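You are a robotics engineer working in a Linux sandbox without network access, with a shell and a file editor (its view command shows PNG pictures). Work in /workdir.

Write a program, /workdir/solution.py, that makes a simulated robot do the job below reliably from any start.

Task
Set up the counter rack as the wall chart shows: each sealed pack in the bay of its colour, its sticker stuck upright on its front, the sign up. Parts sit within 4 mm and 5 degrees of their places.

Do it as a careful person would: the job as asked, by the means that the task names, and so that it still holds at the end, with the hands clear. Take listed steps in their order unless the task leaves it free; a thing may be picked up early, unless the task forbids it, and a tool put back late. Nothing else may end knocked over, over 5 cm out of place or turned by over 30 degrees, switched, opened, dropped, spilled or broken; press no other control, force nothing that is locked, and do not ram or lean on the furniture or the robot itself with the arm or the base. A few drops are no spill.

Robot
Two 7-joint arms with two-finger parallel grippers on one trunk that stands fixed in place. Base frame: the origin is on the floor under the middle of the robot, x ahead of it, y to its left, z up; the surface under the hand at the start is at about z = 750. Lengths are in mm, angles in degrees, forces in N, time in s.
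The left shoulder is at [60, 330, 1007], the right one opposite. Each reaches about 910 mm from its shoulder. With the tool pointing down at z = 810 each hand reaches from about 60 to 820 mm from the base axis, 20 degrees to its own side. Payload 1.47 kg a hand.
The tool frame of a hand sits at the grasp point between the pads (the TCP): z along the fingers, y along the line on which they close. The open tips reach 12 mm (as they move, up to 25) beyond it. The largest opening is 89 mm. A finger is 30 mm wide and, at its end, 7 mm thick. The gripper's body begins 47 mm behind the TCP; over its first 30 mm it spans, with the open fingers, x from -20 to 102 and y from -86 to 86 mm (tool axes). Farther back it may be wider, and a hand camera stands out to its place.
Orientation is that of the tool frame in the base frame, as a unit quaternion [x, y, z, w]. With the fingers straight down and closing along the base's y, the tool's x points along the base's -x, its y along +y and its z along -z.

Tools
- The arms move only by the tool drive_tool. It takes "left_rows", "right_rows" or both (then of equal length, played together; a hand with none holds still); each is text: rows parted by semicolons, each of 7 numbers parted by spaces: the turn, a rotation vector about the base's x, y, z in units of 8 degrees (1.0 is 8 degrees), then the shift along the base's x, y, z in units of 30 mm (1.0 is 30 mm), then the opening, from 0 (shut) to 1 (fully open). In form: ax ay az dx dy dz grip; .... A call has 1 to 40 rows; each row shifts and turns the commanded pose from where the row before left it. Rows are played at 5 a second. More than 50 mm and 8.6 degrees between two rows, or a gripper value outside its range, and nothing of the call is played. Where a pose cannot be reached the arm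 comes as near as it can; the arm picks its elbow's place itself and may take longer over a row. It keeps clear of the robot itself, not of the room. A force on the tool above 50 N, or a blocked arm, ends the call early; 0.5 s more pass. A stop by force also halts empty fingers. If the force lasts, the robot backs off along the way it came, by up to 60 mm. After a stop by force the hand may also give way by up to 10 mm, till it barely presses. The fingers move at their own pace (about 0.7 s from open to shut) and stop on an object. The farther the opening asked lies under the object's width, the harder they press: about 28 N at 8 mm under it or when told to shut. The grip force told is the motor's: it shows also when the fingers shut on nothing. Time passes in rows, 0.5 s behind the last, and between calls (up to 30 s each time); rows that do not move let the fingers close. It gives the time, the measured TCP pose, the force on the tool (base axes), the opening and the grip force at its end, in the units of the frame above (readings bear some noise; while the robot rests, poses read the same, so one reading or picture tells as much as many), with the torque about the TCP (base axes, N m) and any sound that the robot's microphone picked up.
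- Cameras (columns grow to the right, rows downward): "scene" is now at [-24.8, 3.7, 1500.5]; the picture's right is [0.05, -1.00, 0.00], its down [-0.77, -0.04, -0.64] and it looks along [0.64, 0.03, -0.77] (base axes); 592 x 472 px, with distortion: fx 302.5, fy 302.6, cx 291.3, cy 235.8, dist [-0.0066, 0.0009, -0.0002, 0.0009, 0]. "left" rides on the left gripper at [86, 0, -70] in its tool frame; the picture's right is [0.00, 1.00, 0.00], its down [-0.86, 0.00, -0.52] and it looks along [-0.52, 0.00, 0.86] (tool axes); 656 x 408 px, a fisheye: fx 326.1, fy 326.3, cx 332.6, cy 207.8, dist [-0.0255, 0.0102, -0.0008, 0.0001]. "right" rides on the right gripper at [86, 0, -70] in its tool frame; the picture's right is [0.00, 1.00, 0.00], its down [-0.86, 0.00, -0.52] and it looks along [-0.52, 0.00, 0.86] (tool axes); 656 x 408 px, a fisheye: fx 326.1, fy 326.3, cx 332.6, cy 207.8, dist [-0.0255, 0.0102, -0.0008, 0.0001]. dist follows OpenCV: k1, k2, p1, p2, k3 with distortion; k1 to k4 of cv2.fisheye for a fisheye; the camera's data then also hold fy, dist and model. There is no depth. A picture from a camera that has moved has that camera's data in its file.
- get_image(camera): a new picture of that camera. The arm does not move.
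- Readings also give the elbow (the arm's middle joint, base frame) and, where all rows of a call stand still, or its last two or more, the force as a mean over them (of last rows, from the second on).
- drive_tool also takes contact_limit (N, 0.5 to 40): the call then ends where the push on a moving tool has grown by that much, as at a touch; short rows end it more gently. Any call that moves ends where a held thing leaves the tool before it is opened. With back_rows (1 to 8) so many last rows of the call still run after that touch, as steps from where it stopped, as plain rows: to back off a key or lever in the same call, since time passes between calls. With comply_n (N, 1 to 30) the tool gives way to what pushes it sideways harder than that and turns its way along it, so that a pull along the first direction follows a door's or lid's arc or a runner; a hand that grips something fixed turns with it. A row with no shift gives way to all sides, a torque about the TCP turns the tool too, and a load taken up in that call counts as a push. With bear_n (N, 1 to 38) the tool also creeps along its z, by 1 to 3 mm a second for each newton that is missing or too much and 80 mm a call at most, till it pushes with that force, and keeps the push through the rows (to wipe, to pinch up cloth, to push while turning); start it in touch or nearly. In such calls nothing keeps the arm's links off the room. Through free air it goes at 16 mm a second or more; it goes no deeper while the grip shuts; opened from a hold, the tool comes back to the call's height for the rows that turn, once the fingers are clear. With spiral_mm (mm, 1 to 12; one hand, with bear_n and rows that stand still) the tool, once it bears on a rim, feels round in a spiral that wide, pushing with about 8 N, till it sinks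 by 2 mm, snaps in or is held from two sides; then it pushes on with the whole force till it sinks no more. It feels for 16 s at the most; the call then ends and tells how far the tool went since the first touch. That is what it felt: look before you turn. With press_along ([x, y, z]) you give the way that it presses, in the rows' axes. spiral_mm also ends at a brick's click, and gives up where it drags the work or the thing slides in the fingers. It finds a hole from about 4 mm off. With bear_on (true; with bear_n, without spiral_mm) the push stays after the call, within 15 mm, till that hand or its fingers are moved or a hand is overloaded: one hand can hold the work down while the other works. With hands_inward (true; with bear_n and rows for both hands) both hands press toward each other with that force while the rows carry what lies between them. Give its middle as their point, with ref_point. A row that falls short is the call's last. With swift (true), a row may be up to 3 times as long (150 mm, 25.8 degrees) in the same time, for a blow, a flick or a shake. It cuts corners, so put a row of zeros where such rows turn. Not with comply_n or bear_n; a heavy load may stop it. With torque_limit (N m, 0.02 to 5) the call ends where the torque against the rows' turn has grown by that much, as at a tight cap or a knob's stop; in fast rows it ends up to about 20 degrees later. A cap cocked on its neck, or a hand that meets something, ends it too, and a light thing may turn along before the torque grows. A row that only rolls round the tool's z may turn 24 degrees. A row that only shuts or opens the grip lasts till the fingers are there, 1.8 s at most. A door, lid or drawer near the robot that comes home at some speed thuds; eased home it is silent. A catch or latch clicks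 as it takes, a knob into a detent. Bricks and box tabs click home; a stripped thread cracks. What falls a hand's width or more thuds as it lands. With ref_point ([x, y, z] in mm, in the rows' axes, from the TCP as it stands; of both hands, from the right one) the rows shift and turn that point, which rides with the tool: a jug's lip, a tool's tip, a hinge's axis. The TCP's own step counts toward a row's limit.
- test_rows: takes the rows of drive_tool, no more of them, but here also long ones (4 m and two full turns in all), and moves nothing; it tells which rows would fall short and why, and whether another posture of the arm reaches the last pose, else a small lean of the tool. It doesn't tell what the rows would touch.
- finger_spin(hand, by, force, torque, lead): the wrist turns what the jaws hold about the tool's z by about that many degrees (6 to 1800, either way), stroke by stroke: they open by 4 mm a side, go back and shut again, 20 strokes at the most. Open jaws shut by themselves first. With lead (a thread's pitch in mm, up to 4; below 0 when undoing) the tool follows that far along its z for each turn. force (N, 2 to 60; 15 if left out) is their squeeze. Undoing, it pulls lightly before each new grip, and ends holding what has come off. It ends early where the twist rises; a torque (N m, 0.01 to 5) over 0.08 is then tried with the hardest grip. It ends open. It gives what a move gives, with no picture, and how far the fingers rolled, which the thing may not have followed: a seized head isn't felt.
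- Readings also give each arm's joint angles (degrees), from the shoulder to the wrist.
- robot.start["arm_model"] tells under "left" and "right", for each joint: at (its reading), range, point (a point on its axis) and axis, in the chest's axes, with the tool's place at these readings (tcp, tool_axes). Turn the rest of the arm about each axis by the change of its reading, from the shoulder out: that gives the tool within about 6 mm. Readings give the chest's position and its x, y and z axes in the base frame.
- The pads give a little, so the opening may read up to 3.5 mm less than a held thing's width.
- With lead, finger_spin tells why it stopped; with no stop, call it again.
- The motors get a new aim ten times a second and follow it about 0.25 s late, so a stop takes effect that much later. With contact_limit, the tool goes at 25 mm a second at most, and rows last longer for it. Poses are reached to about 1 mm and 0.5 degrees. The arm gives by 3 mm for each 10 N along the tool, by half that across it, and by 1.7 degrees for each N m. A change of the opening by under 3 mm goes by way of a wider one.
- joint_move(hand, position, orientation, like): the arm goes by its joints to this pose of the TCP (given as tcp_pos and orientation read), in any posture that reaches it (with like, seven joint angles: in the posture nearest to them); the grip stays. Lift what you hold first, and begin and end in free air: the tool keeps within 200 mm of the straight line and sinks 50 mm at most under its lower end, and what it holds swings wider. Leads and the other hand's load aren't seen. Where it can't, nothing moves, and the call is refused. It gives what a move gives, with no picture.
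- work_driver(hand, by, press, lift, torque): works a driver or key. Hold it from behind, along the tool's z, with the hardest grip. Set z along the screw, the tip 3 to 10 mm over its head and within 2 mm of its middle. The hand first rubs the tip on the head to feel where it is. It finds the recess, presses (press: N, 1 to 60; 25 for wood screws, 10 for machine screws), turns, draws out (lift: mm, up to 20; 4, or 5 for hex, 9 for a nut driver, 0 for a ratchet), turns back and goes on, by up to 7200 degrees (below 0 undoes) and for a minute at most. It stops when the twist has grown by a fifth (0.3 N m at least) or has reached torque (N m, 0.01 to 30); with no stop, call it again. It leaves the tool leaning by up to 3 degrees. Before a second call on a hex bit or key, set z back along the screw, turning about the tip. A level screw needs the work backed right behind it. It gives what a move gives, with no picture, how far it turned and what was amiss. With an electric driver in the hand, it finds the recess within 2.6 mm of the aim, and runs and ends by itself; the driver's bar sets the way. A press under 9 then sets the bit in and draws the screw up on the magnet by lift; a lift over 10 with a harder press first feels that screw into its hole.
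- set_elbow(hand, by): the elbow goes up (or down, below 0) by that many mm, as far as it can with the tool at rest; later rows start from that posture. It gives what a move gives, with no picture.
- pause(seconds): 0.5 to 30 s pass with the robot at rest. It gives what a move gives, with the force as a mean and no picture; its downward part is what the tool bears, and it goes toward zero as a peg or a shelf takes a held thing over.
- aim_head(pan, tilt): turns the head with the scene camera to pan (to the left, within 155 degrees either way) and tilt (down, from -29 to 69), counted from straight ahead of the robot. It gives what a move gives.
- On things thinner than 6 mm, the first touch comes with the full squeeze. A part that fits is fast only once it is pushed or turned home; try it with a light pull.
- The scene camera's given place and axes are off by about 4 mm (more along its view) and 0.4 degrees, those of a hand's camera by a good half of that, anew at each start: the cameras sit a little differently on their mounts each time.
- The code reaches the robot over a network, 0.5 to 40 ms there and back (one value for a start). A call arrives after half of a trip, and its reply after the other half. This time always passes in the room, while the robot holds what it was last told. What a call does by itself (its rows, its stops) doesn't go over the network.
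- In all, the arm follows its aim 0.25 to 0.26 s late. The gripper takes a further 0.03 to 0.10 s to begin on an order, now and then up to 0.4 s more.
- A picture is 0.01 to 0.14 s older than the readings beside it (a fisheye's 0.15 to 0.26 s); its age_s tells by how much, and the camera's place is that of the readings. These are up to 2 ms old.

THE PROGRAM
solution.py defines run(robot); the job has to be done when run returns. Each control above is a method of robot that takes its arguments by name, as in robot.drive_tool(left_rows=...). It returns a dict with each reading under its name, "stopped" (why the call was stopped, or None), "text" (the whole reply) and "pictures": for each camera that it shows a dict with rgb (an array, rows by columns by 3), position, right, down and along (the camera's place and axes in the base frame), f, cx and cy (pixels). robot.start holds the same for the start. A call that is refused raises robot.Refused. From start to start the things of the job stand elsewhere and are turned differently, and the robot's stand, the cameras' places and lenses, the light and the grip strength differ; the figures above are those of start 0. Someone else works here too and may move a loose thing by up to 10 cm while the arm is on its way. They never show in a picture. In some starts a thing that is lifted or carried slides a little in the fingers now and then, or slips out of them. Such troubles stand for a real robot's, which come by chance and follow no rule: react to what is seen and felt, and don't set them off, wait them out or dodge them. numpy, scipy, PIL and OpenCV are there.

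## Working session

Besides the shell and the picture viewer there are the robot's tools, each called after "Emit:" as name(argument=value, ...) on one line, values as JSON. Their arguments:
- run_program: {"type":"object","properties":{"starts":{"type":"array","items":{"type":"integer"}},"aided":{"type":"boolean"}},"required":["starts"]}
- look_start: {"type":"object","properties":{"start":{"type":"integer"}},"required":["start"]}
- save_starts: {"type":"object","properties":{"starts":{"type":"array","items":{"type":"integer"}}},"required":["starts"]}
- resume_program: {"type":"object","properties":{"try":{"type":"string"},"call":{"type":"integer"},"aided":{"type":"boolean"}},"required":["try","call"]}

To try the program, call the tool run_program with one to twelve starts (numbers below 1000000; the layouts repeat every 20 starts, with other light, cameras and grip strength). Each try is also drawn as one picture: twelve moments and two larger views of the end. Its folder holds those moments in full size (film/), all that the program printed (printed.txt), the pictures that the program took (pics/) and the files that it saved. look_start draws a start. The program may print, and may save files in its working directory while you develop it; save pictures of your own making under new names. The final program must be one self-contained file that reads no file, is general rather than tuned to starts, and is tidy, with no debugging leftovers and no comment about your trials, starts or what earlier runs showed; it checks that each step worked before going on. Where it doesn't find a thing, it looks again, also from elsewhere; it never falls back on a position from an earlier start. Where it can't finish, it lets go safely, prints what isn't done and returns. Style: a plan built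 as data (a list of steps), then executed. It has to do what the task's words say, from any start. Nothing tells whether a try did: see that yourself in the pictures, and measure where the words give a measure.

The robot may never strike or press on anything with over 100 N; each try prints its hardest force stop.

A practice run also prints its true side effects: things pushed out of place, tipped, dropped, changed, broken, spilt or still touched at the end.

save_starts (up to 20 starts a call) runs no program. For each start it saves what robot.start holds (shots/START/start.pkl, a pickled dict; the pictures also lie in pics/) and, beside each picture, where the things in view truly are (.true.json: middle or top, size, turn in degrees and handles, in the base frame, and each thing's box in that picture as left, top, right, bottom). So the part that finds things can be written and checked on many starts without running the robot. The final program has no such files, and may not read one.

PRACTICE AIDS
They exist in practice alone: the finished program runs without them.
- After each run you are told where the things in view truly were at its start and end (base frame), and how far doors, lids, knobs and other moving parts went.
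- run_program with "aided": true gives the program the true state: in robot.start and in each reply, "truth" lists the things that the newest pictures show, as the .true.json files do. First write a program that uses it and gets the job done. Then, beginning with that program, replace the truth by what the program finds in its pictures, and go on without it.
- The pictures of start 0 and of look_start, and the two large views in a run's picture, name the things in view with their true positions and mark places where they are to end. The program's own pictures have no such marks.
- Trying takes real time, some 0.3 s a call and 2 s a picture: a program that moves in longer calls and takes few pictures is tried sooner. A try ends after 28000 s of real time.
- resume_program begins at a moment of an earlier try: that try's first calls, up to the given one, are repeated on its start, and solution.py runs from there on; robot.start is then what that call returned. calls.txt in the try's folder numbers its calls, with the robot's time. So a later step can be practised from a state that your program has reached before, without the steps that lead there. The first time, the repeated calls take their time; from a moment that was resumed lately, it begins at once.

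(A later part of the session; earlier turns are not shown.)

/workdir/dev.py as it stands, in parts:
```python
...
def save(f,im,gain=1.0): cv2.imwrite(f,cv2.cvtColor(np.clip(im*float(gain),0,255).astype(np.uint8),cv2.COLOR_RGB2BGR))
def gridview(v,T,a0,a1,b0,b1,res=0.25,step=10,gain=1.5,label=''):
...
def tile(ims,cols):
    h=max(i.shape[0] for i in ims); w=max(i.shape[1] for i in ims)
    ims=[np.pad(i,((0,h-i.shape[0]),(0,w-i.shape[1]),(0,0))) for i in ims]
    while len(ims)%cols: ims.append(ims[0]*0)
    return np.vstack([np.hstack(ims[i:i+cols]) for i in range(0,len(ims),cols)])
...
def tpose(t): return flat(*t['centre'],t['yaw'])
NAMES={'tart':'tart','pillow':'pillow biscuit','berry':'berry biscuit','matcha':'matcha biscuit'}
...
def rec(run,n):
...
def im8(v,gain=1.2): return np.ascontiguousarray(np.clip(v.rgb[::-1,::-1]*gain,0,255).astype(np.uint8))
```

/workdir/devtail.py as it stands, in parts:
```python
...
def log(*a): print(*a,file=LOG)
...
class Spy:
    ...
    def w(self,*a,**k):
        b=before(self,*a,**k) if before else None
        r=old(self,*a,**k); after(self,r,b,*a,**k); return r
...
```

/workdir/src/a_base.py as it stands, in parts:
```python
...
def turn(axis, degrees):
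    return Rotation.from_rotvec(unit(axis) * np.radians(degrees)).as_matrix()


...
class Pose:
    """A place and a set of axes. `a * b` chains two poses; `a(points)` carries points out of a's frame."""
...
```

Emit:
run_program(starts=[3,14,5,8], aided=true)

```text
start 3: the program crashed; ended at 618 s after 337 calls; force stops 0; side effects: show sign is still touched; picture: runs/025_start3/film.png
truly, at the start (base frame, mm): counter rack middle [534.0, 38.0, 796.0], turned -89.0 degrees; sealed tart pack middle [469.0, 369.0, 763.0], turned -176.0 degrees; tart sticker middle [500.0, -260.0, 805.0], turned -108.0 degrees; sealed pillow biscuit pack middle [371.0, 193.0, 763.0], turned 60.0 degrees; pillow biscuit sticker middle [469.0, -355.0, 805.0], turned -108.0 degrees; sealed berry biscuit pack middle [355.0, 370.0, 763.0], turned 12.0 degrees; berry biscuit sticker middle [515.0, -213.0, 805.0], turned -108.0 degrees; sealed matcha biscuit pack middle [548.0, 303.0, 763.0], turned 178.0 degrees; matcha biscuit sticker middle [484.0, -308.0, 805.0], turned -108.0 degrees; sign post middle [344.0, -41.0, 757.0], turned -116.0 degrees; sign post middle [414.0, -13.0, 757.0], turned -122.0 degrees; shop sign middle [389.0, -290.0, 776.0], turned -97.0 degrees; sticker stand middle [492.0, -284.0, 780.0], turned -108.0 degrees; weighing bowl middle [670.0, 320.0, 784.0], turned -90.0 degrees; tongs middle [650.0, -25.0, 765.0], turned -84.0 degrees; mix label middle [635.0, -230.0, 750.0], turned -78.0 degrees
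truly, at the end (base frame, mm): counter rack middle [534.0, 38.0, 796.0], turned -89.0 degrees; sealed tart pack middle [529.0, 157.0, 824.0], turned -89.0 degrees; tart sticker middle [518.0, 158.0, 832.0], turned -89.0 degrees; sealed pillow biscuit pack middle [530.0, 78.0, 824.0], turned -89.0 degrees; pillow biscuit sticker middle [519.0, 77.0, 832.0], turned -89.0 degrees; sealed berry biscuit pack middle [531.0, -2.0, 824.0], turned -89.0 degrees; berry biscuit sticker middle [520.0, -3.0, 832.0], turned -89.0 degrees; sealed matcha biscuit pack middle [533.0, -82.0, 824.0], turned -89.0 degrees; matcha biscuit sticker middle [522.0, -83.0, 832.0], turned -89.0 degrees; sign post middle [581.0, -82.0, 847.0], turned 91.0 degrees; sign post middle [578.0, 159.0, 847.0], turned -89.0 degrees; shop sign middle [389.0, -290.0, 776.0], turned -97.0 degrees; sticker stand middle [492.0, -284.0, 780.0], turned -108.0 degrees; mix label middle [635.0, -230.0, 750.0], turned -78.0 degrees; backing paper middle [635.0, -230.0, 750.0], turned -78.0 degrees; tart label middle [685.0, -215.0, 750.0], turned -98.0 degrees
seat the berry pack
seat the pillow pack
seat the tart pack
seat the matcha pack
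stick on the tart sticker
stick on the pillow sticker
stick on the berry sticker
stick on the matcha sticker
stand the left post
stand the right post
put up the sign
Traceback (most recent call last):
  File "solution.py", line 1374, in run
    try: _run(S)
         ~~~~^^^
  File "solution.py", line 1298, in run
    step.action(step.subject)
    ~~~~~~~~~~~^^^^^^^^^^^^^^
  File "solution.py", line 1152, in install
    self.pick_up(hand, way)
    ~~~~~~~~~~~~^^^^^^^^^^^
  File "solution.py", line 1104, in pick_up
    raise Trouble(f"the fingers met something beside the {thing.name}")
<run_path>.Trouble: the fingers met something beside the sign

start 14: the program crashed; ended at 648 s after 347 calls; force stops 0; side effects: show sign is still touched; picture: runs/025_start14/film.png
truly, at the start (base frame, mm): counter rack middle [527.0, -38.0, 796.0], turned -93.0 degrees; sealed tart pack middle [457.0, 295.0, 763.0], turned -179.0 degrees; tart sticker middle [561.0, -314.0, 805.0], turned -100.0 degrees; sealed pillow biscuit pack middle [386.0, 138.0, 763.0], turned -175.0 degrees; pillow biscuit sticker middle [543.0, -413.0, 805.0], turned -100.0 degrees; sealed berry biscuit pack middle [358.0, 306.0, 763.0], turned 19.0 degrees; berry biscuit sticker middle [570.0, -265.0, 805.0], turned -100.0 degrees; sealed matcha biscuit pack middle [544.0, 258.0, 763.0], turned -179.0 degrees; matcha biscuit sticker middle [552.0, -363.0, 805.0], turned -100.0 degrees; sign post middle [343.0, -26.0, 757.0], turned -128.0 degrees; sign post middle [428.0, -34.0, 757.0], turned -125.0 degrees; shop sign middle [378.0, -326.0, 776.0], turned 107.0 degrees; sticker stand middle [557.0, -339.0, 780.0], turned -100.0 degrees
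truly, at the end (base frame, mm): counter rack middle [527.0, -38.0, 796.0], turned -93.0 degrees; sealed tart pack middle [530.0, 82.0, 824.0], turned -93.0 degrees; tart sticker middle [519.0, 84.0, 832.0], turned -93.0 degrees; sealed pillow biscuit pack middle [526.0, 2.0, 824.0], turned -93.0 degrees; pillow biscuit sticker middle [515.0, 2.0, 832.0], turned -93.0 degrees; sealed berry biscuit pack middle [521.0, -75.0, 824.0], turned -93.0 degrees; berry biscuit sticker middle [511.0, -77.0, 833.0], turned -93.0 degrees; sealed matcha biscuit pack middle [517.0, -157.0, 824.0], turned -93.0 degrees; matcha biscuit sticker middle [506.0, -157.0, 832.0], turned -93.0 degrees; sign post middle [578.0, 79.0, 847.0], turned -94.0 degrees; sign post middle [564.0, -161.0, 847.0], turned 87.0 degrees; shop sign middle [378.0, -325.0, 776.0], turned 107.0 degrees; sticker stand middle [557.0, -339.0, 780.0], turned -100.0 degrees; mix label middle [635.0, -280.0, 750.0], turned -78.0 degrees; tart label middle [685.0, -265.0, 750.0], turned -98.0 degrees; tongs middle [650.0, -74.0, 765.0], turned -84.0 degrees
truly, parts that move: kitchen scale tare button slides from 0 (shut) to 2 (open) mm: -0 at the start, -0 to -0 on the way, -0 at the end
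seat the berry pack
seat the pillow pack
seat the tart pack
seat the matcha pack
stick on the tart sticker
stick on the pillow sticker
stick on the berry sticker
stick on the matcha sticker
stand the left post
stand the right post
put up the sign
Traceback (most recent call last):
  File "solution.py", line 1374, in run
    try: _run(S)
         ~~~~^^^
  File "solution.py", line 1298, in run
    step.action(step.subject)
    ~~~~~~~~~~~^^^^^^^^^^^^^^
  File "solution.py", line 1152, in install
    self.pick_up(hand, way)
    ~~~~~~~~~~~~^^^^^^^^^^^
  File "solution.py", line 1104, in pick_up
    raise Trouble(f"the fingers met something beside the {thing.name}")
<run_path>.Trouble: the fingers met something beside the sign

start 5: the program crashed; ended at 621 s after 340 calls; force stops 0; side effects: show sign is still touched; picture: runs/025_start5/film.png
truly, at the start (base frame, mm): counter rack middle [574.0, -42.0, 796.0], turned -93.0 degrees; sealed tart pack middle [505.0, 312.0, 763.0], turned -167.0 degrees; tart sticker middle [567.0, -321.0, 805.0], turned -109.0 degrees; sealed pillow biscuit pack middle [430.0, 144.0, 763.0], turned 15.0 degrees; pillow biscuit sticker middle [534.0, -416.0, 805.0], turned -109.0 degrees; sealed berry biscuit pack middle [414.0, 303.0, 763.0], turned -177.0 degrees; berry biscuit sticker middle [583.0, -274.0, 805.0], turned -109.0 degrees; sealed matcha biscuit pack middle [598.0, 253.0, 763.0], turned 178.0 degrees; matcha biscuit sticker middle [550.0, -369.0, 805.0], turned -109.0 degrees; sign post middle [398.0, -51.0, 757.0], turned -119.0 degrees; sign post middle [468.0, -49.0, 757.0], turned -125.0 degrees; shop sign middle [435.0, -297.0, 776.0], turned -95.0 degrees; sticker stand middle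 [559.0, -345.0, 780.0], turned -109.0 degrees; mix label middle [685.0, -280.0, 750.0], turned -78.0 degrees; tart label middle [735.0, -265.0, 750.0], turned -98.0 degrees; tongs middle [700.0, -75.0, 765.0], turned -84.0 degrees
truly, at the end (base frame, mm): counter rack middle [575.0, -42.0, 796.0], turned -93.0 degrees; sealed tart pack middle [578.0, 81.0, 824.0], turned -93.0 degrees; tart sticker middle [567.0, 78.0, 832.0], turned -93.0 degrees; sealed pillow biscuit pack middle [573.0, 0.0, 824.0], turned -93.0 degrees; pillow biscuit sticker middle [562.0, 0.0, 831.0], turned -93.0 degrees; sealed berry biscuit pack middle [569.0, -82.0, 824.0], turned -93.0 degrees; berry biscuit sticker middle [558.0, -82.0, 832.0], turned -92.0 degrees; sealed matcha biscuit pack middle [564.0, -160.0, 824.0], turned -93.0 degrees; matcha biscuit sticker middle [554.0, -162.0, 832.0], turned -93.0 degrees; sign post middle [613.0, -164.0, 847.0], turned 87.0 degrees; sign post middle [627.0, 75.0, 847.0], turned -94.0 degrees; shop sign middle [436.0, -297.0, 776.0], turned -95.0 degrees; sticker stand middle [559.0, -345.0, 780.0], turned -109.0 degrees; mix label middle [685.0, -280.0, 750.0], turned -78.0 degrees; backing paper middle [685.0, -280.0, 750.0], turned -78.0 degrees; tart label middle [735.0, -265.0, 750.0], turned -98.0 degrees
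seat the berry pack
seat the pillow pack
seat the tart pack
seat the matcha pack
stick on the tart sticker
stick on the pillow sticker
stick on the berry sticker
stick on the matcha sticker
stand the left post
stand the right post
put up the sign
Traceback (most recent call last):
  File "solution.py", line 1374, in run
    try: _run(S)
         ~~~~^^^
  File "solution.py", line 1298, in run
    step.action(step.subject)
    ~~~~~~~~~~~^^^^^^^^^^^^^^
  File "solution.py", line 1152, in install
    self.pick_up(hand, way)
    ~~~~~~~~~~~~^^^^^^^^^^^
  File "solution.py", line 1104, in pick_up
    raise Trouble(f"the fingers met something beside the {thing.name}")
<run_path>.Trouble: the fingers met something beside the sign

start 8: the program crashed; ended at 619 s after 336 calls; force stops 0; side effects: show sign is still touched; picture: runs/025_start8/film.png
truly, at the start (base frame, mm): counter rack middle [613.0, -59.0, 796.0], turned -80.0 degrees; sealed tart pack middle [555.0, 292.0, 763.0], turned 179.0 degrees; tart sticker middle [618.0, -331.0, 805.0], turned -126.0 degrees; sealed pillow biscuit pack middle [474.0, 142.0, 763.0], turned 177.0 degrees; pillow biscuit sticker middle [559.0, -412.0, 805.0], turned -126.0 degrees; sealed berry biscuit pack middle [462.0, 292.0, 763.0], turned 166.0 degrees; berry biscuit sticker middle [647.0, -291.0, 805.0], turned -126.0 degrees; sealed matcha biscuit pack middle [641.0, 209.0, 763.0], turned -179.0 degrees; matcha biscuit sticker middle [588.0, -372.0, 805.0], turned -126.0 degrees; sign post middle [430.0, -39.0, 757.0], turned -114.0 degrees; sign post middle [477.0, -18.0, 757.0], turned -116.0 degrees; shop sign middle [452.0, -318.0, 776.0], turned -81.0 degrees; sticker stand middle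 [603.0, -352.0, 780.0], turned -126.0 degrees; mix label middle [735.0, -280.0, 750.0], turned -78.0 degrees
truly, at the end (base frame, mm): counter rack middle [614.0, -59.0, 796.0], turned -80.0 degrees; sealed tart pack middle [590.0, 57.0, 824.0], turned -80.0 degrees; tart sticker middle [579.0, 57.0, 831.0], turned -80.0 degrees; sealed pillow biscuit pack middle [603.0, -21.0, 824.0], turned -80.0 degrees; pillow biscuit sticker middle [593.0, -23.0, 831.0], turned -80.0 degrees; sealed berry biscuit pack middle [617.0, -99.0, 824.0], turned -80.0 degrees; berry biscuit sticker middle [606.0, -101.0, 831.0], turned -80.0 degrees; sealed matcha biscuit pack middle [630.0, -180.0, 824.0], turned -80.0 degrees; matcha biscuit sticker middle [619.0, -181.0, 831.0], turned -80.0 degrees; sign post middle [638.0, 67.0, 847.0], turned -80.0 degrees; sign post middle [678.0, -170.0, 847.0], turned 100.0 degrees; shop sign middle [452.0, -318.0, 776.0], turned -81.0 degrees; sticker stand middle [603.0, -351.0, 780.0], turned -126.0 degrees; mix label middle [735.0, -280.0, 750.0], turned -78.0 degrees; tart label middle [785.0, -265.0, 750.0], turned -98.0 degrees; tongs middle [750.0, -75.0, 765.0], turned -84.0 degrees
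seat the berry pack
seat the pillow pack
seat the tart pack
seat the matcha pack
stick on the tart sticker
stick on the pillow sticker
stick on the berry sticker
stick on the matcha sticker
stand the left post
stand the right post
put up the sign
Traceback (most recent call last):
  File "solution.py", line 1374, in run
    try: _run(S)
         ~~~~^^^
  File "solution.py", line 1298, in run
    step.action(step.subject)
    ~~~~~~~~~~~^^^^^^^^^^^^^^
  File "solution.py", line 1152, in install
    self.pick_up(hand, way)
    ~~~~~~~~~~~~^^^^^^^^^^^
  File "solution.py", line 1104, in pick_up
    raise Trouble(f"the fingers met something beside the {thing.name}")
<run_path>.Trouble: the fingers met something beside the sign
```

```bash
cd /workdir; tail -12 runs/025_start3/log.txt | cut -c1-200; for s in 3 14 5 8; do echo == $s; grep -E "^E (refit|sits|held|liner|track (sign|post))|END" runs/025_start$s/log.txt | grep -v "sits .* pack" | cut -c3-150 | sed 's/ sticker//;s/True //' | awk 'NR<=(ENVIRON["N"]?ENVIRON["N"]:100)'; break; done; grep -h "truepack" runs/025*/log.txt | cut -c12- | tr '\n' ';'
```

```text
E sits post True fit 0.58 off [-1.2 -0.7  0.5] [-0.5  0.3 -0.2] err [-1.2  0.5  0.2] y-25.9 t90/180 target-true [ 0.   1.2 -0.4] y89.0 t90/180
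E >> put up the sign
E plan ('sign', 'right', [0], 29)
  #329 drive l park/go [ 439  -42 1057] F [-0.3, -0.3, 0.1] w 88.7  
  #330 joint l approach/park/go/swing [ 330  560 1080] F [0.4, -0.4, 0.6] w 88.7  [-55 -25  12 122   5  82 134]
  #332 drive r approach/go [ 390 -272  861] F [-0.1, 0.0, -0.1] w 42.1  
  #334 pic r install/approach/look
E track sign True fit 0.92 moved [0.5 0.2] err [0.4 0.4 0. ] y-0.0 t0/0
  #336 drive r install/pick_up [ 391 -271  850] F [0.1, -0.5, -0.4] w 42.1  
  #337 drive r install/pick_up/feel [ 392 -272  791] F [-0.8, -1.3, 1.5] w 42.1 STOP stopped in row 13 (right hand): the force on the tool changed by as much as was asked; the commanded pose now  
E TROUBLE the fingers met something beside the sign
E END clock 618.2 calls 337 real 1198 cpu 43 {'test_rows': 20, 'drive_tool': 756, 'pause': 95, 'get_image': 129, 'joint_move': 146}
== 3
liner tart fit 1.00 err [ 0.9  0.1 -0.2] y-0.3 t60/60
held tart fit 1.00 moved [-1.6  0.8  0. ] [-0.  -0.   0.4] err [-0.3 -0.   0.3] y-0.1 t100/100
sits tart fit 1.00 off [-1.4  1.6  0. ] [ 0.  0. -0.] err [-1.7 -0.1  1.7] y0.0 t60/60 target-true [-0.3 -1.6  1.7] y0.0 t60/60
liner pillow fit 1.00 err [ 1.6 -0.2  0.1] y-0.2 t60/60
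held pillow fit 1.00 moved [-1.7  1.   0. ] [-0.  -0.   1.5] err [-0.5 -1.   0.2] y-0.3 t100/99
sits pillow fit 1.00 off [-0.1  1.5  0. ] [-0.   0.   0.3] err [-1.4  0.   1.4] y0.1 t60/60 target-true [-1.3 -1.5  1.4] y-0.1 t60/60
liner berry fit 1.00 err [0.5 0.4 0.2] y-0.4 t60/60
held berry fit 1.00 moved [-1.1  1.5  0. ] [0.  0.  0.2] err [-0.3 -0.5  0.4] y-0.2 t100/100
sits berry fit 1.00 off [-0.4  1.3  0. ] [ 0.  -0.   0.2] err [-1.8 -0.1  1.3] y-0.0 t60/60 target-true [-1.4 -1.4  1.3] y-0.1 t60/60
liner matcha fit 1.00 err [0.6 0.2 0.8] y-0.3 t60/60
held matcha fit 1.00 moved [-0.9 -0.1  0. ] [-0.  -0.   0.5] err [-0.2 -0.6 -0.1] y0.5 t100/100
sits matcha fit 1.00 off [-0.8  2.   0. ] [-0.  -0.   0.1] err [-2.2  0.2  1.9] y-0.1 t60/60 target-true [-1.4 -1.8  1.9] y-0.1 t60/60
track post fit 1.00 moved [1.3 0.3] err [ 0.6 -0.2  0. ] y46.2 t0/90
refit post fit 0.72 moved [-21.5  -0.8  -5. ] [ 0.1 -2.1  0.1] err [-19.6  -0.9  -1.3] y1.5 t92/177 was [ 1.9 -0.1  2.9] y33.0 t90/177
refit post fit 0.66 moved [17.6 -0.2  0.6] [0.1 0.  0. ] err [-3.  -0.5 -1.3] y-45.8 t90/180 was [-20.6  -0.3  -1.9] y-31.5 t90/180
sits post fit 0.56 off [-0.9  1.2 -0.1] [0.4 0.2 0. ] err [-0.9 -1.1 -0.8] y3.1 t90/180 target-true [ 0.  -2.3 -0.7] y89.0 t90/180
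track post fit 1.00 moved [1.2 0.2] err [0.1 0.2 0. ] y21.8 t0/90
refit post fit 0.69 moved [-8.5  0.5  0.3] [-0.1  0.1 -0. ] err [-9.3  0.1  0.1] y0.3 t90/180 was [-0.8 -0.4 -0.2] y1.6 t90/180
refit post fit 0.69 moved [ 6.7  0.  -0. ] [-0.  -0.2 -0. ] err [-2.4  0.3  0.3] y1.1 t90/180 was [-9.1  0.2  0.3] y-2.6 t90/180
sits post fit 0.58 off [-1.2 -0.7  0.5] [-0.5  0.3 -0.2] err [-1.2  0.5  0.2] y-25.9 t90/180 target-true [ 0.   1.2 -0.4] y89.0 t90/180
track sign fit 0.92 moved [0.5 0.2] err [0.4 0.4 0. ] y-0.0 t0/0
END clock 618.2 calls 337 real 1198 cpu 43 {'test_rows': 20, 'drive_tool': 756, 'pause': 95, 'get_image': 129, 'joint_move': 146}
berry pack [-0.1 -1.4  1.4] -0;berry pack [-0.2  0.1  0.2] -0;pillow pack [0.4 0.  1. ] 0;pillow pack [-0.7 -0.5 -0.3] 0;tart pack [-0.2 -0.8  0.7] 0;tart pack [ 0.   0.7 -0.4] 0;matcha pack [-0.2 -1.2 -0. ] -0;matcha pack [-0.2 -0.2 -0.2] 0;berry pack [-0.1 -2.6 -4.8] 2;berry pack [-0.1  0.4 -0.1] -0;pillow pack [ 0.5 -3.5  0.2] 0;pillow pack [ 0.2  1.2 -0. ] 0;tart pack [-0.  -2.1 -1.7] -0;tart pack [-0.3 -0.   0.4] -0;matcha pack [ 0.6 -1.2  1.5] 0;matcha pack [ 0.2  0.6 -0.1] 0;berry pack [-0.4 -2.4  0. ] 0;berry pack [ 0.4 -0.5  0. ] 0;pillow pack [ 0.2 -1.3 -0.2] 0;pillow pack [0.  0.5 0.9] 0;tart pack [-0.7 -1.5  0.2] 0;tart pack [-0.1  0.2 -0. ] 0;matcha pack [ 0.2 -0.6  0.5] -0;matcha pack [0.4 0.  0.1] -0;berry pack [ 0.6 -0.7 -0.6] -0;berry pack [0.1 0.2 0.3] -0;pillow pack [ 0.2  0.1 -0.4] 0;pillow pack [-0.3 -0.4 -0.2] 0;tart pack [ 0.  -1.7  0.4] 0;tart pack [-0.4 -0.3 -0. ] 0;matcha pack [ 0.5 -1.2 -2.9] 1;matcha pack [ 0.3 -0.2 -0.3] 1;
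```

```bash
cd /workdir && grep -E " pic " runs/025_start3/log.txt | tail -16 | awk '{printf "%s%s:%s ",$1,$3,$4}' | sed 's/install\///g;s/\/look//g' ; ls runs/002_start1 runs/003_start1 runs/005_start19 | tr '\n' ' '; ./py - <<'E'
exec(open('dev.py').read())
import re
ns=[int(l.split()[0][1:]) for l in open('runs/025_start3/log.txt') if ' pic ' in l]
save('tmp/a.png',tile([im8(rec('025_start3',n)) for n in ns[-14:-8]],2))
E
```

```text
#266l:run/stick #273l:approach #283l:insert/measure #285r:insert/measure #288l:insert/measure #290r:insert/measure #295l:run #297r:run #304r:approach #314r:insert/measure #316l:insert/measure #319r:insert/measure #321l:insert/measure #326r:run #328l:run #334r:approach runs/002_start1: pics  runs/003_start1: c0.pkl c1.pkl c2.pkl c3.pkl c4.pkl calls.txt film film.png pics printed.txt solution.py  runs/005_start19: calls.txt f1.pkl f17.pkl f73.pkl film film.png h0.pkl h1.pkl h17.pkl h2.pkl h73.pkl pics printed.txt r0.pkl r2.pkl r3.pkl r4.pkl r5.pkl r7.pkl r8.pkl r9.pkl solution.py 
```

View /workdir/tmp/a.png

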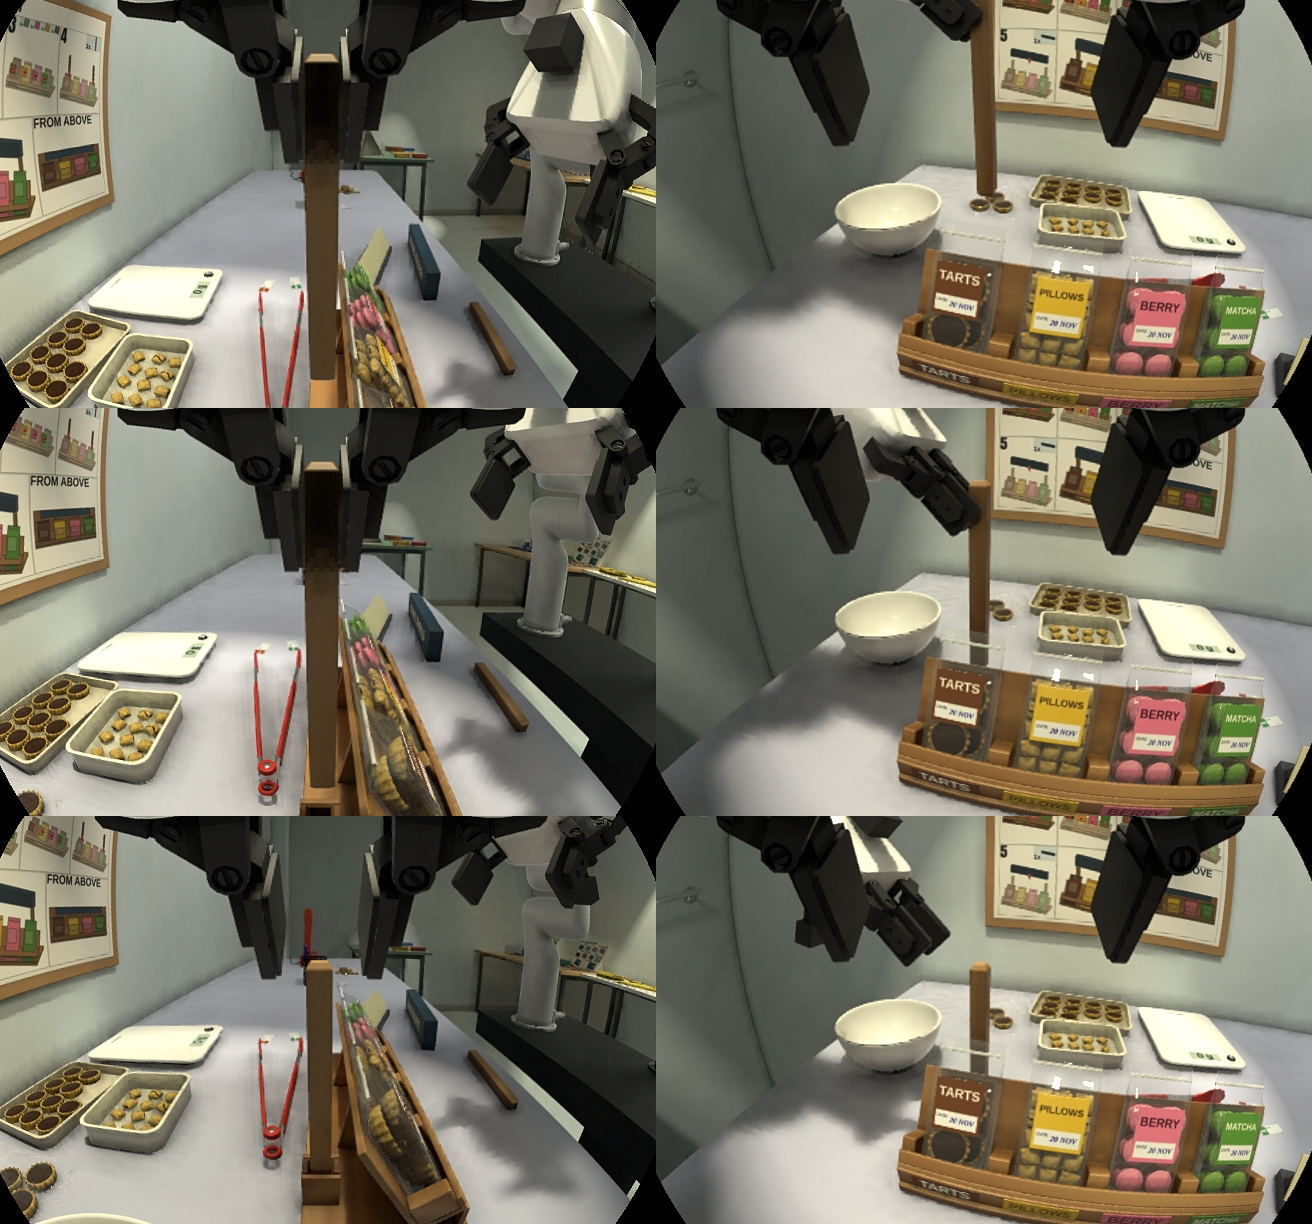

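```bash
cd /workdir && cat >> dev.py <<'E'
def pics(run):
    out=[]; step=''
    for l in open(glob.glob(f'/workdir/runs/{run}')[0]+'/log.txt'):
        if l.startswith('E >>'): step=l[5:].strip()
        if ' pic ' in l: w=l.split(); out.append((int(w[0][1:]),w[2],w[3],step))
    return out
def truepack(v,k):
    t=v.T['sealed %s pack'%NAMES[k]][0]; return tpose(t)*Pose(R=turn(X,t['tilt']))
E
./py - <<'E'
exec(open('dev.py').read())
ims=[]
for run in ('025_start3','025_start8'):
  for k in NAMES:
    n=[p[0] for p in pics(run) if k+' pack' in p[3] and p[1]=='l' and 'measure' in p[2]][0]
    v=rec(run,n); ims.append(gridview(v,truepack(v,k)*Pose(11*Z),-36,36,-64,50,res=0.22,gain=1.6))
save('tmp/a.png',tile(ims,4))
E
```

```text
(no output)
```

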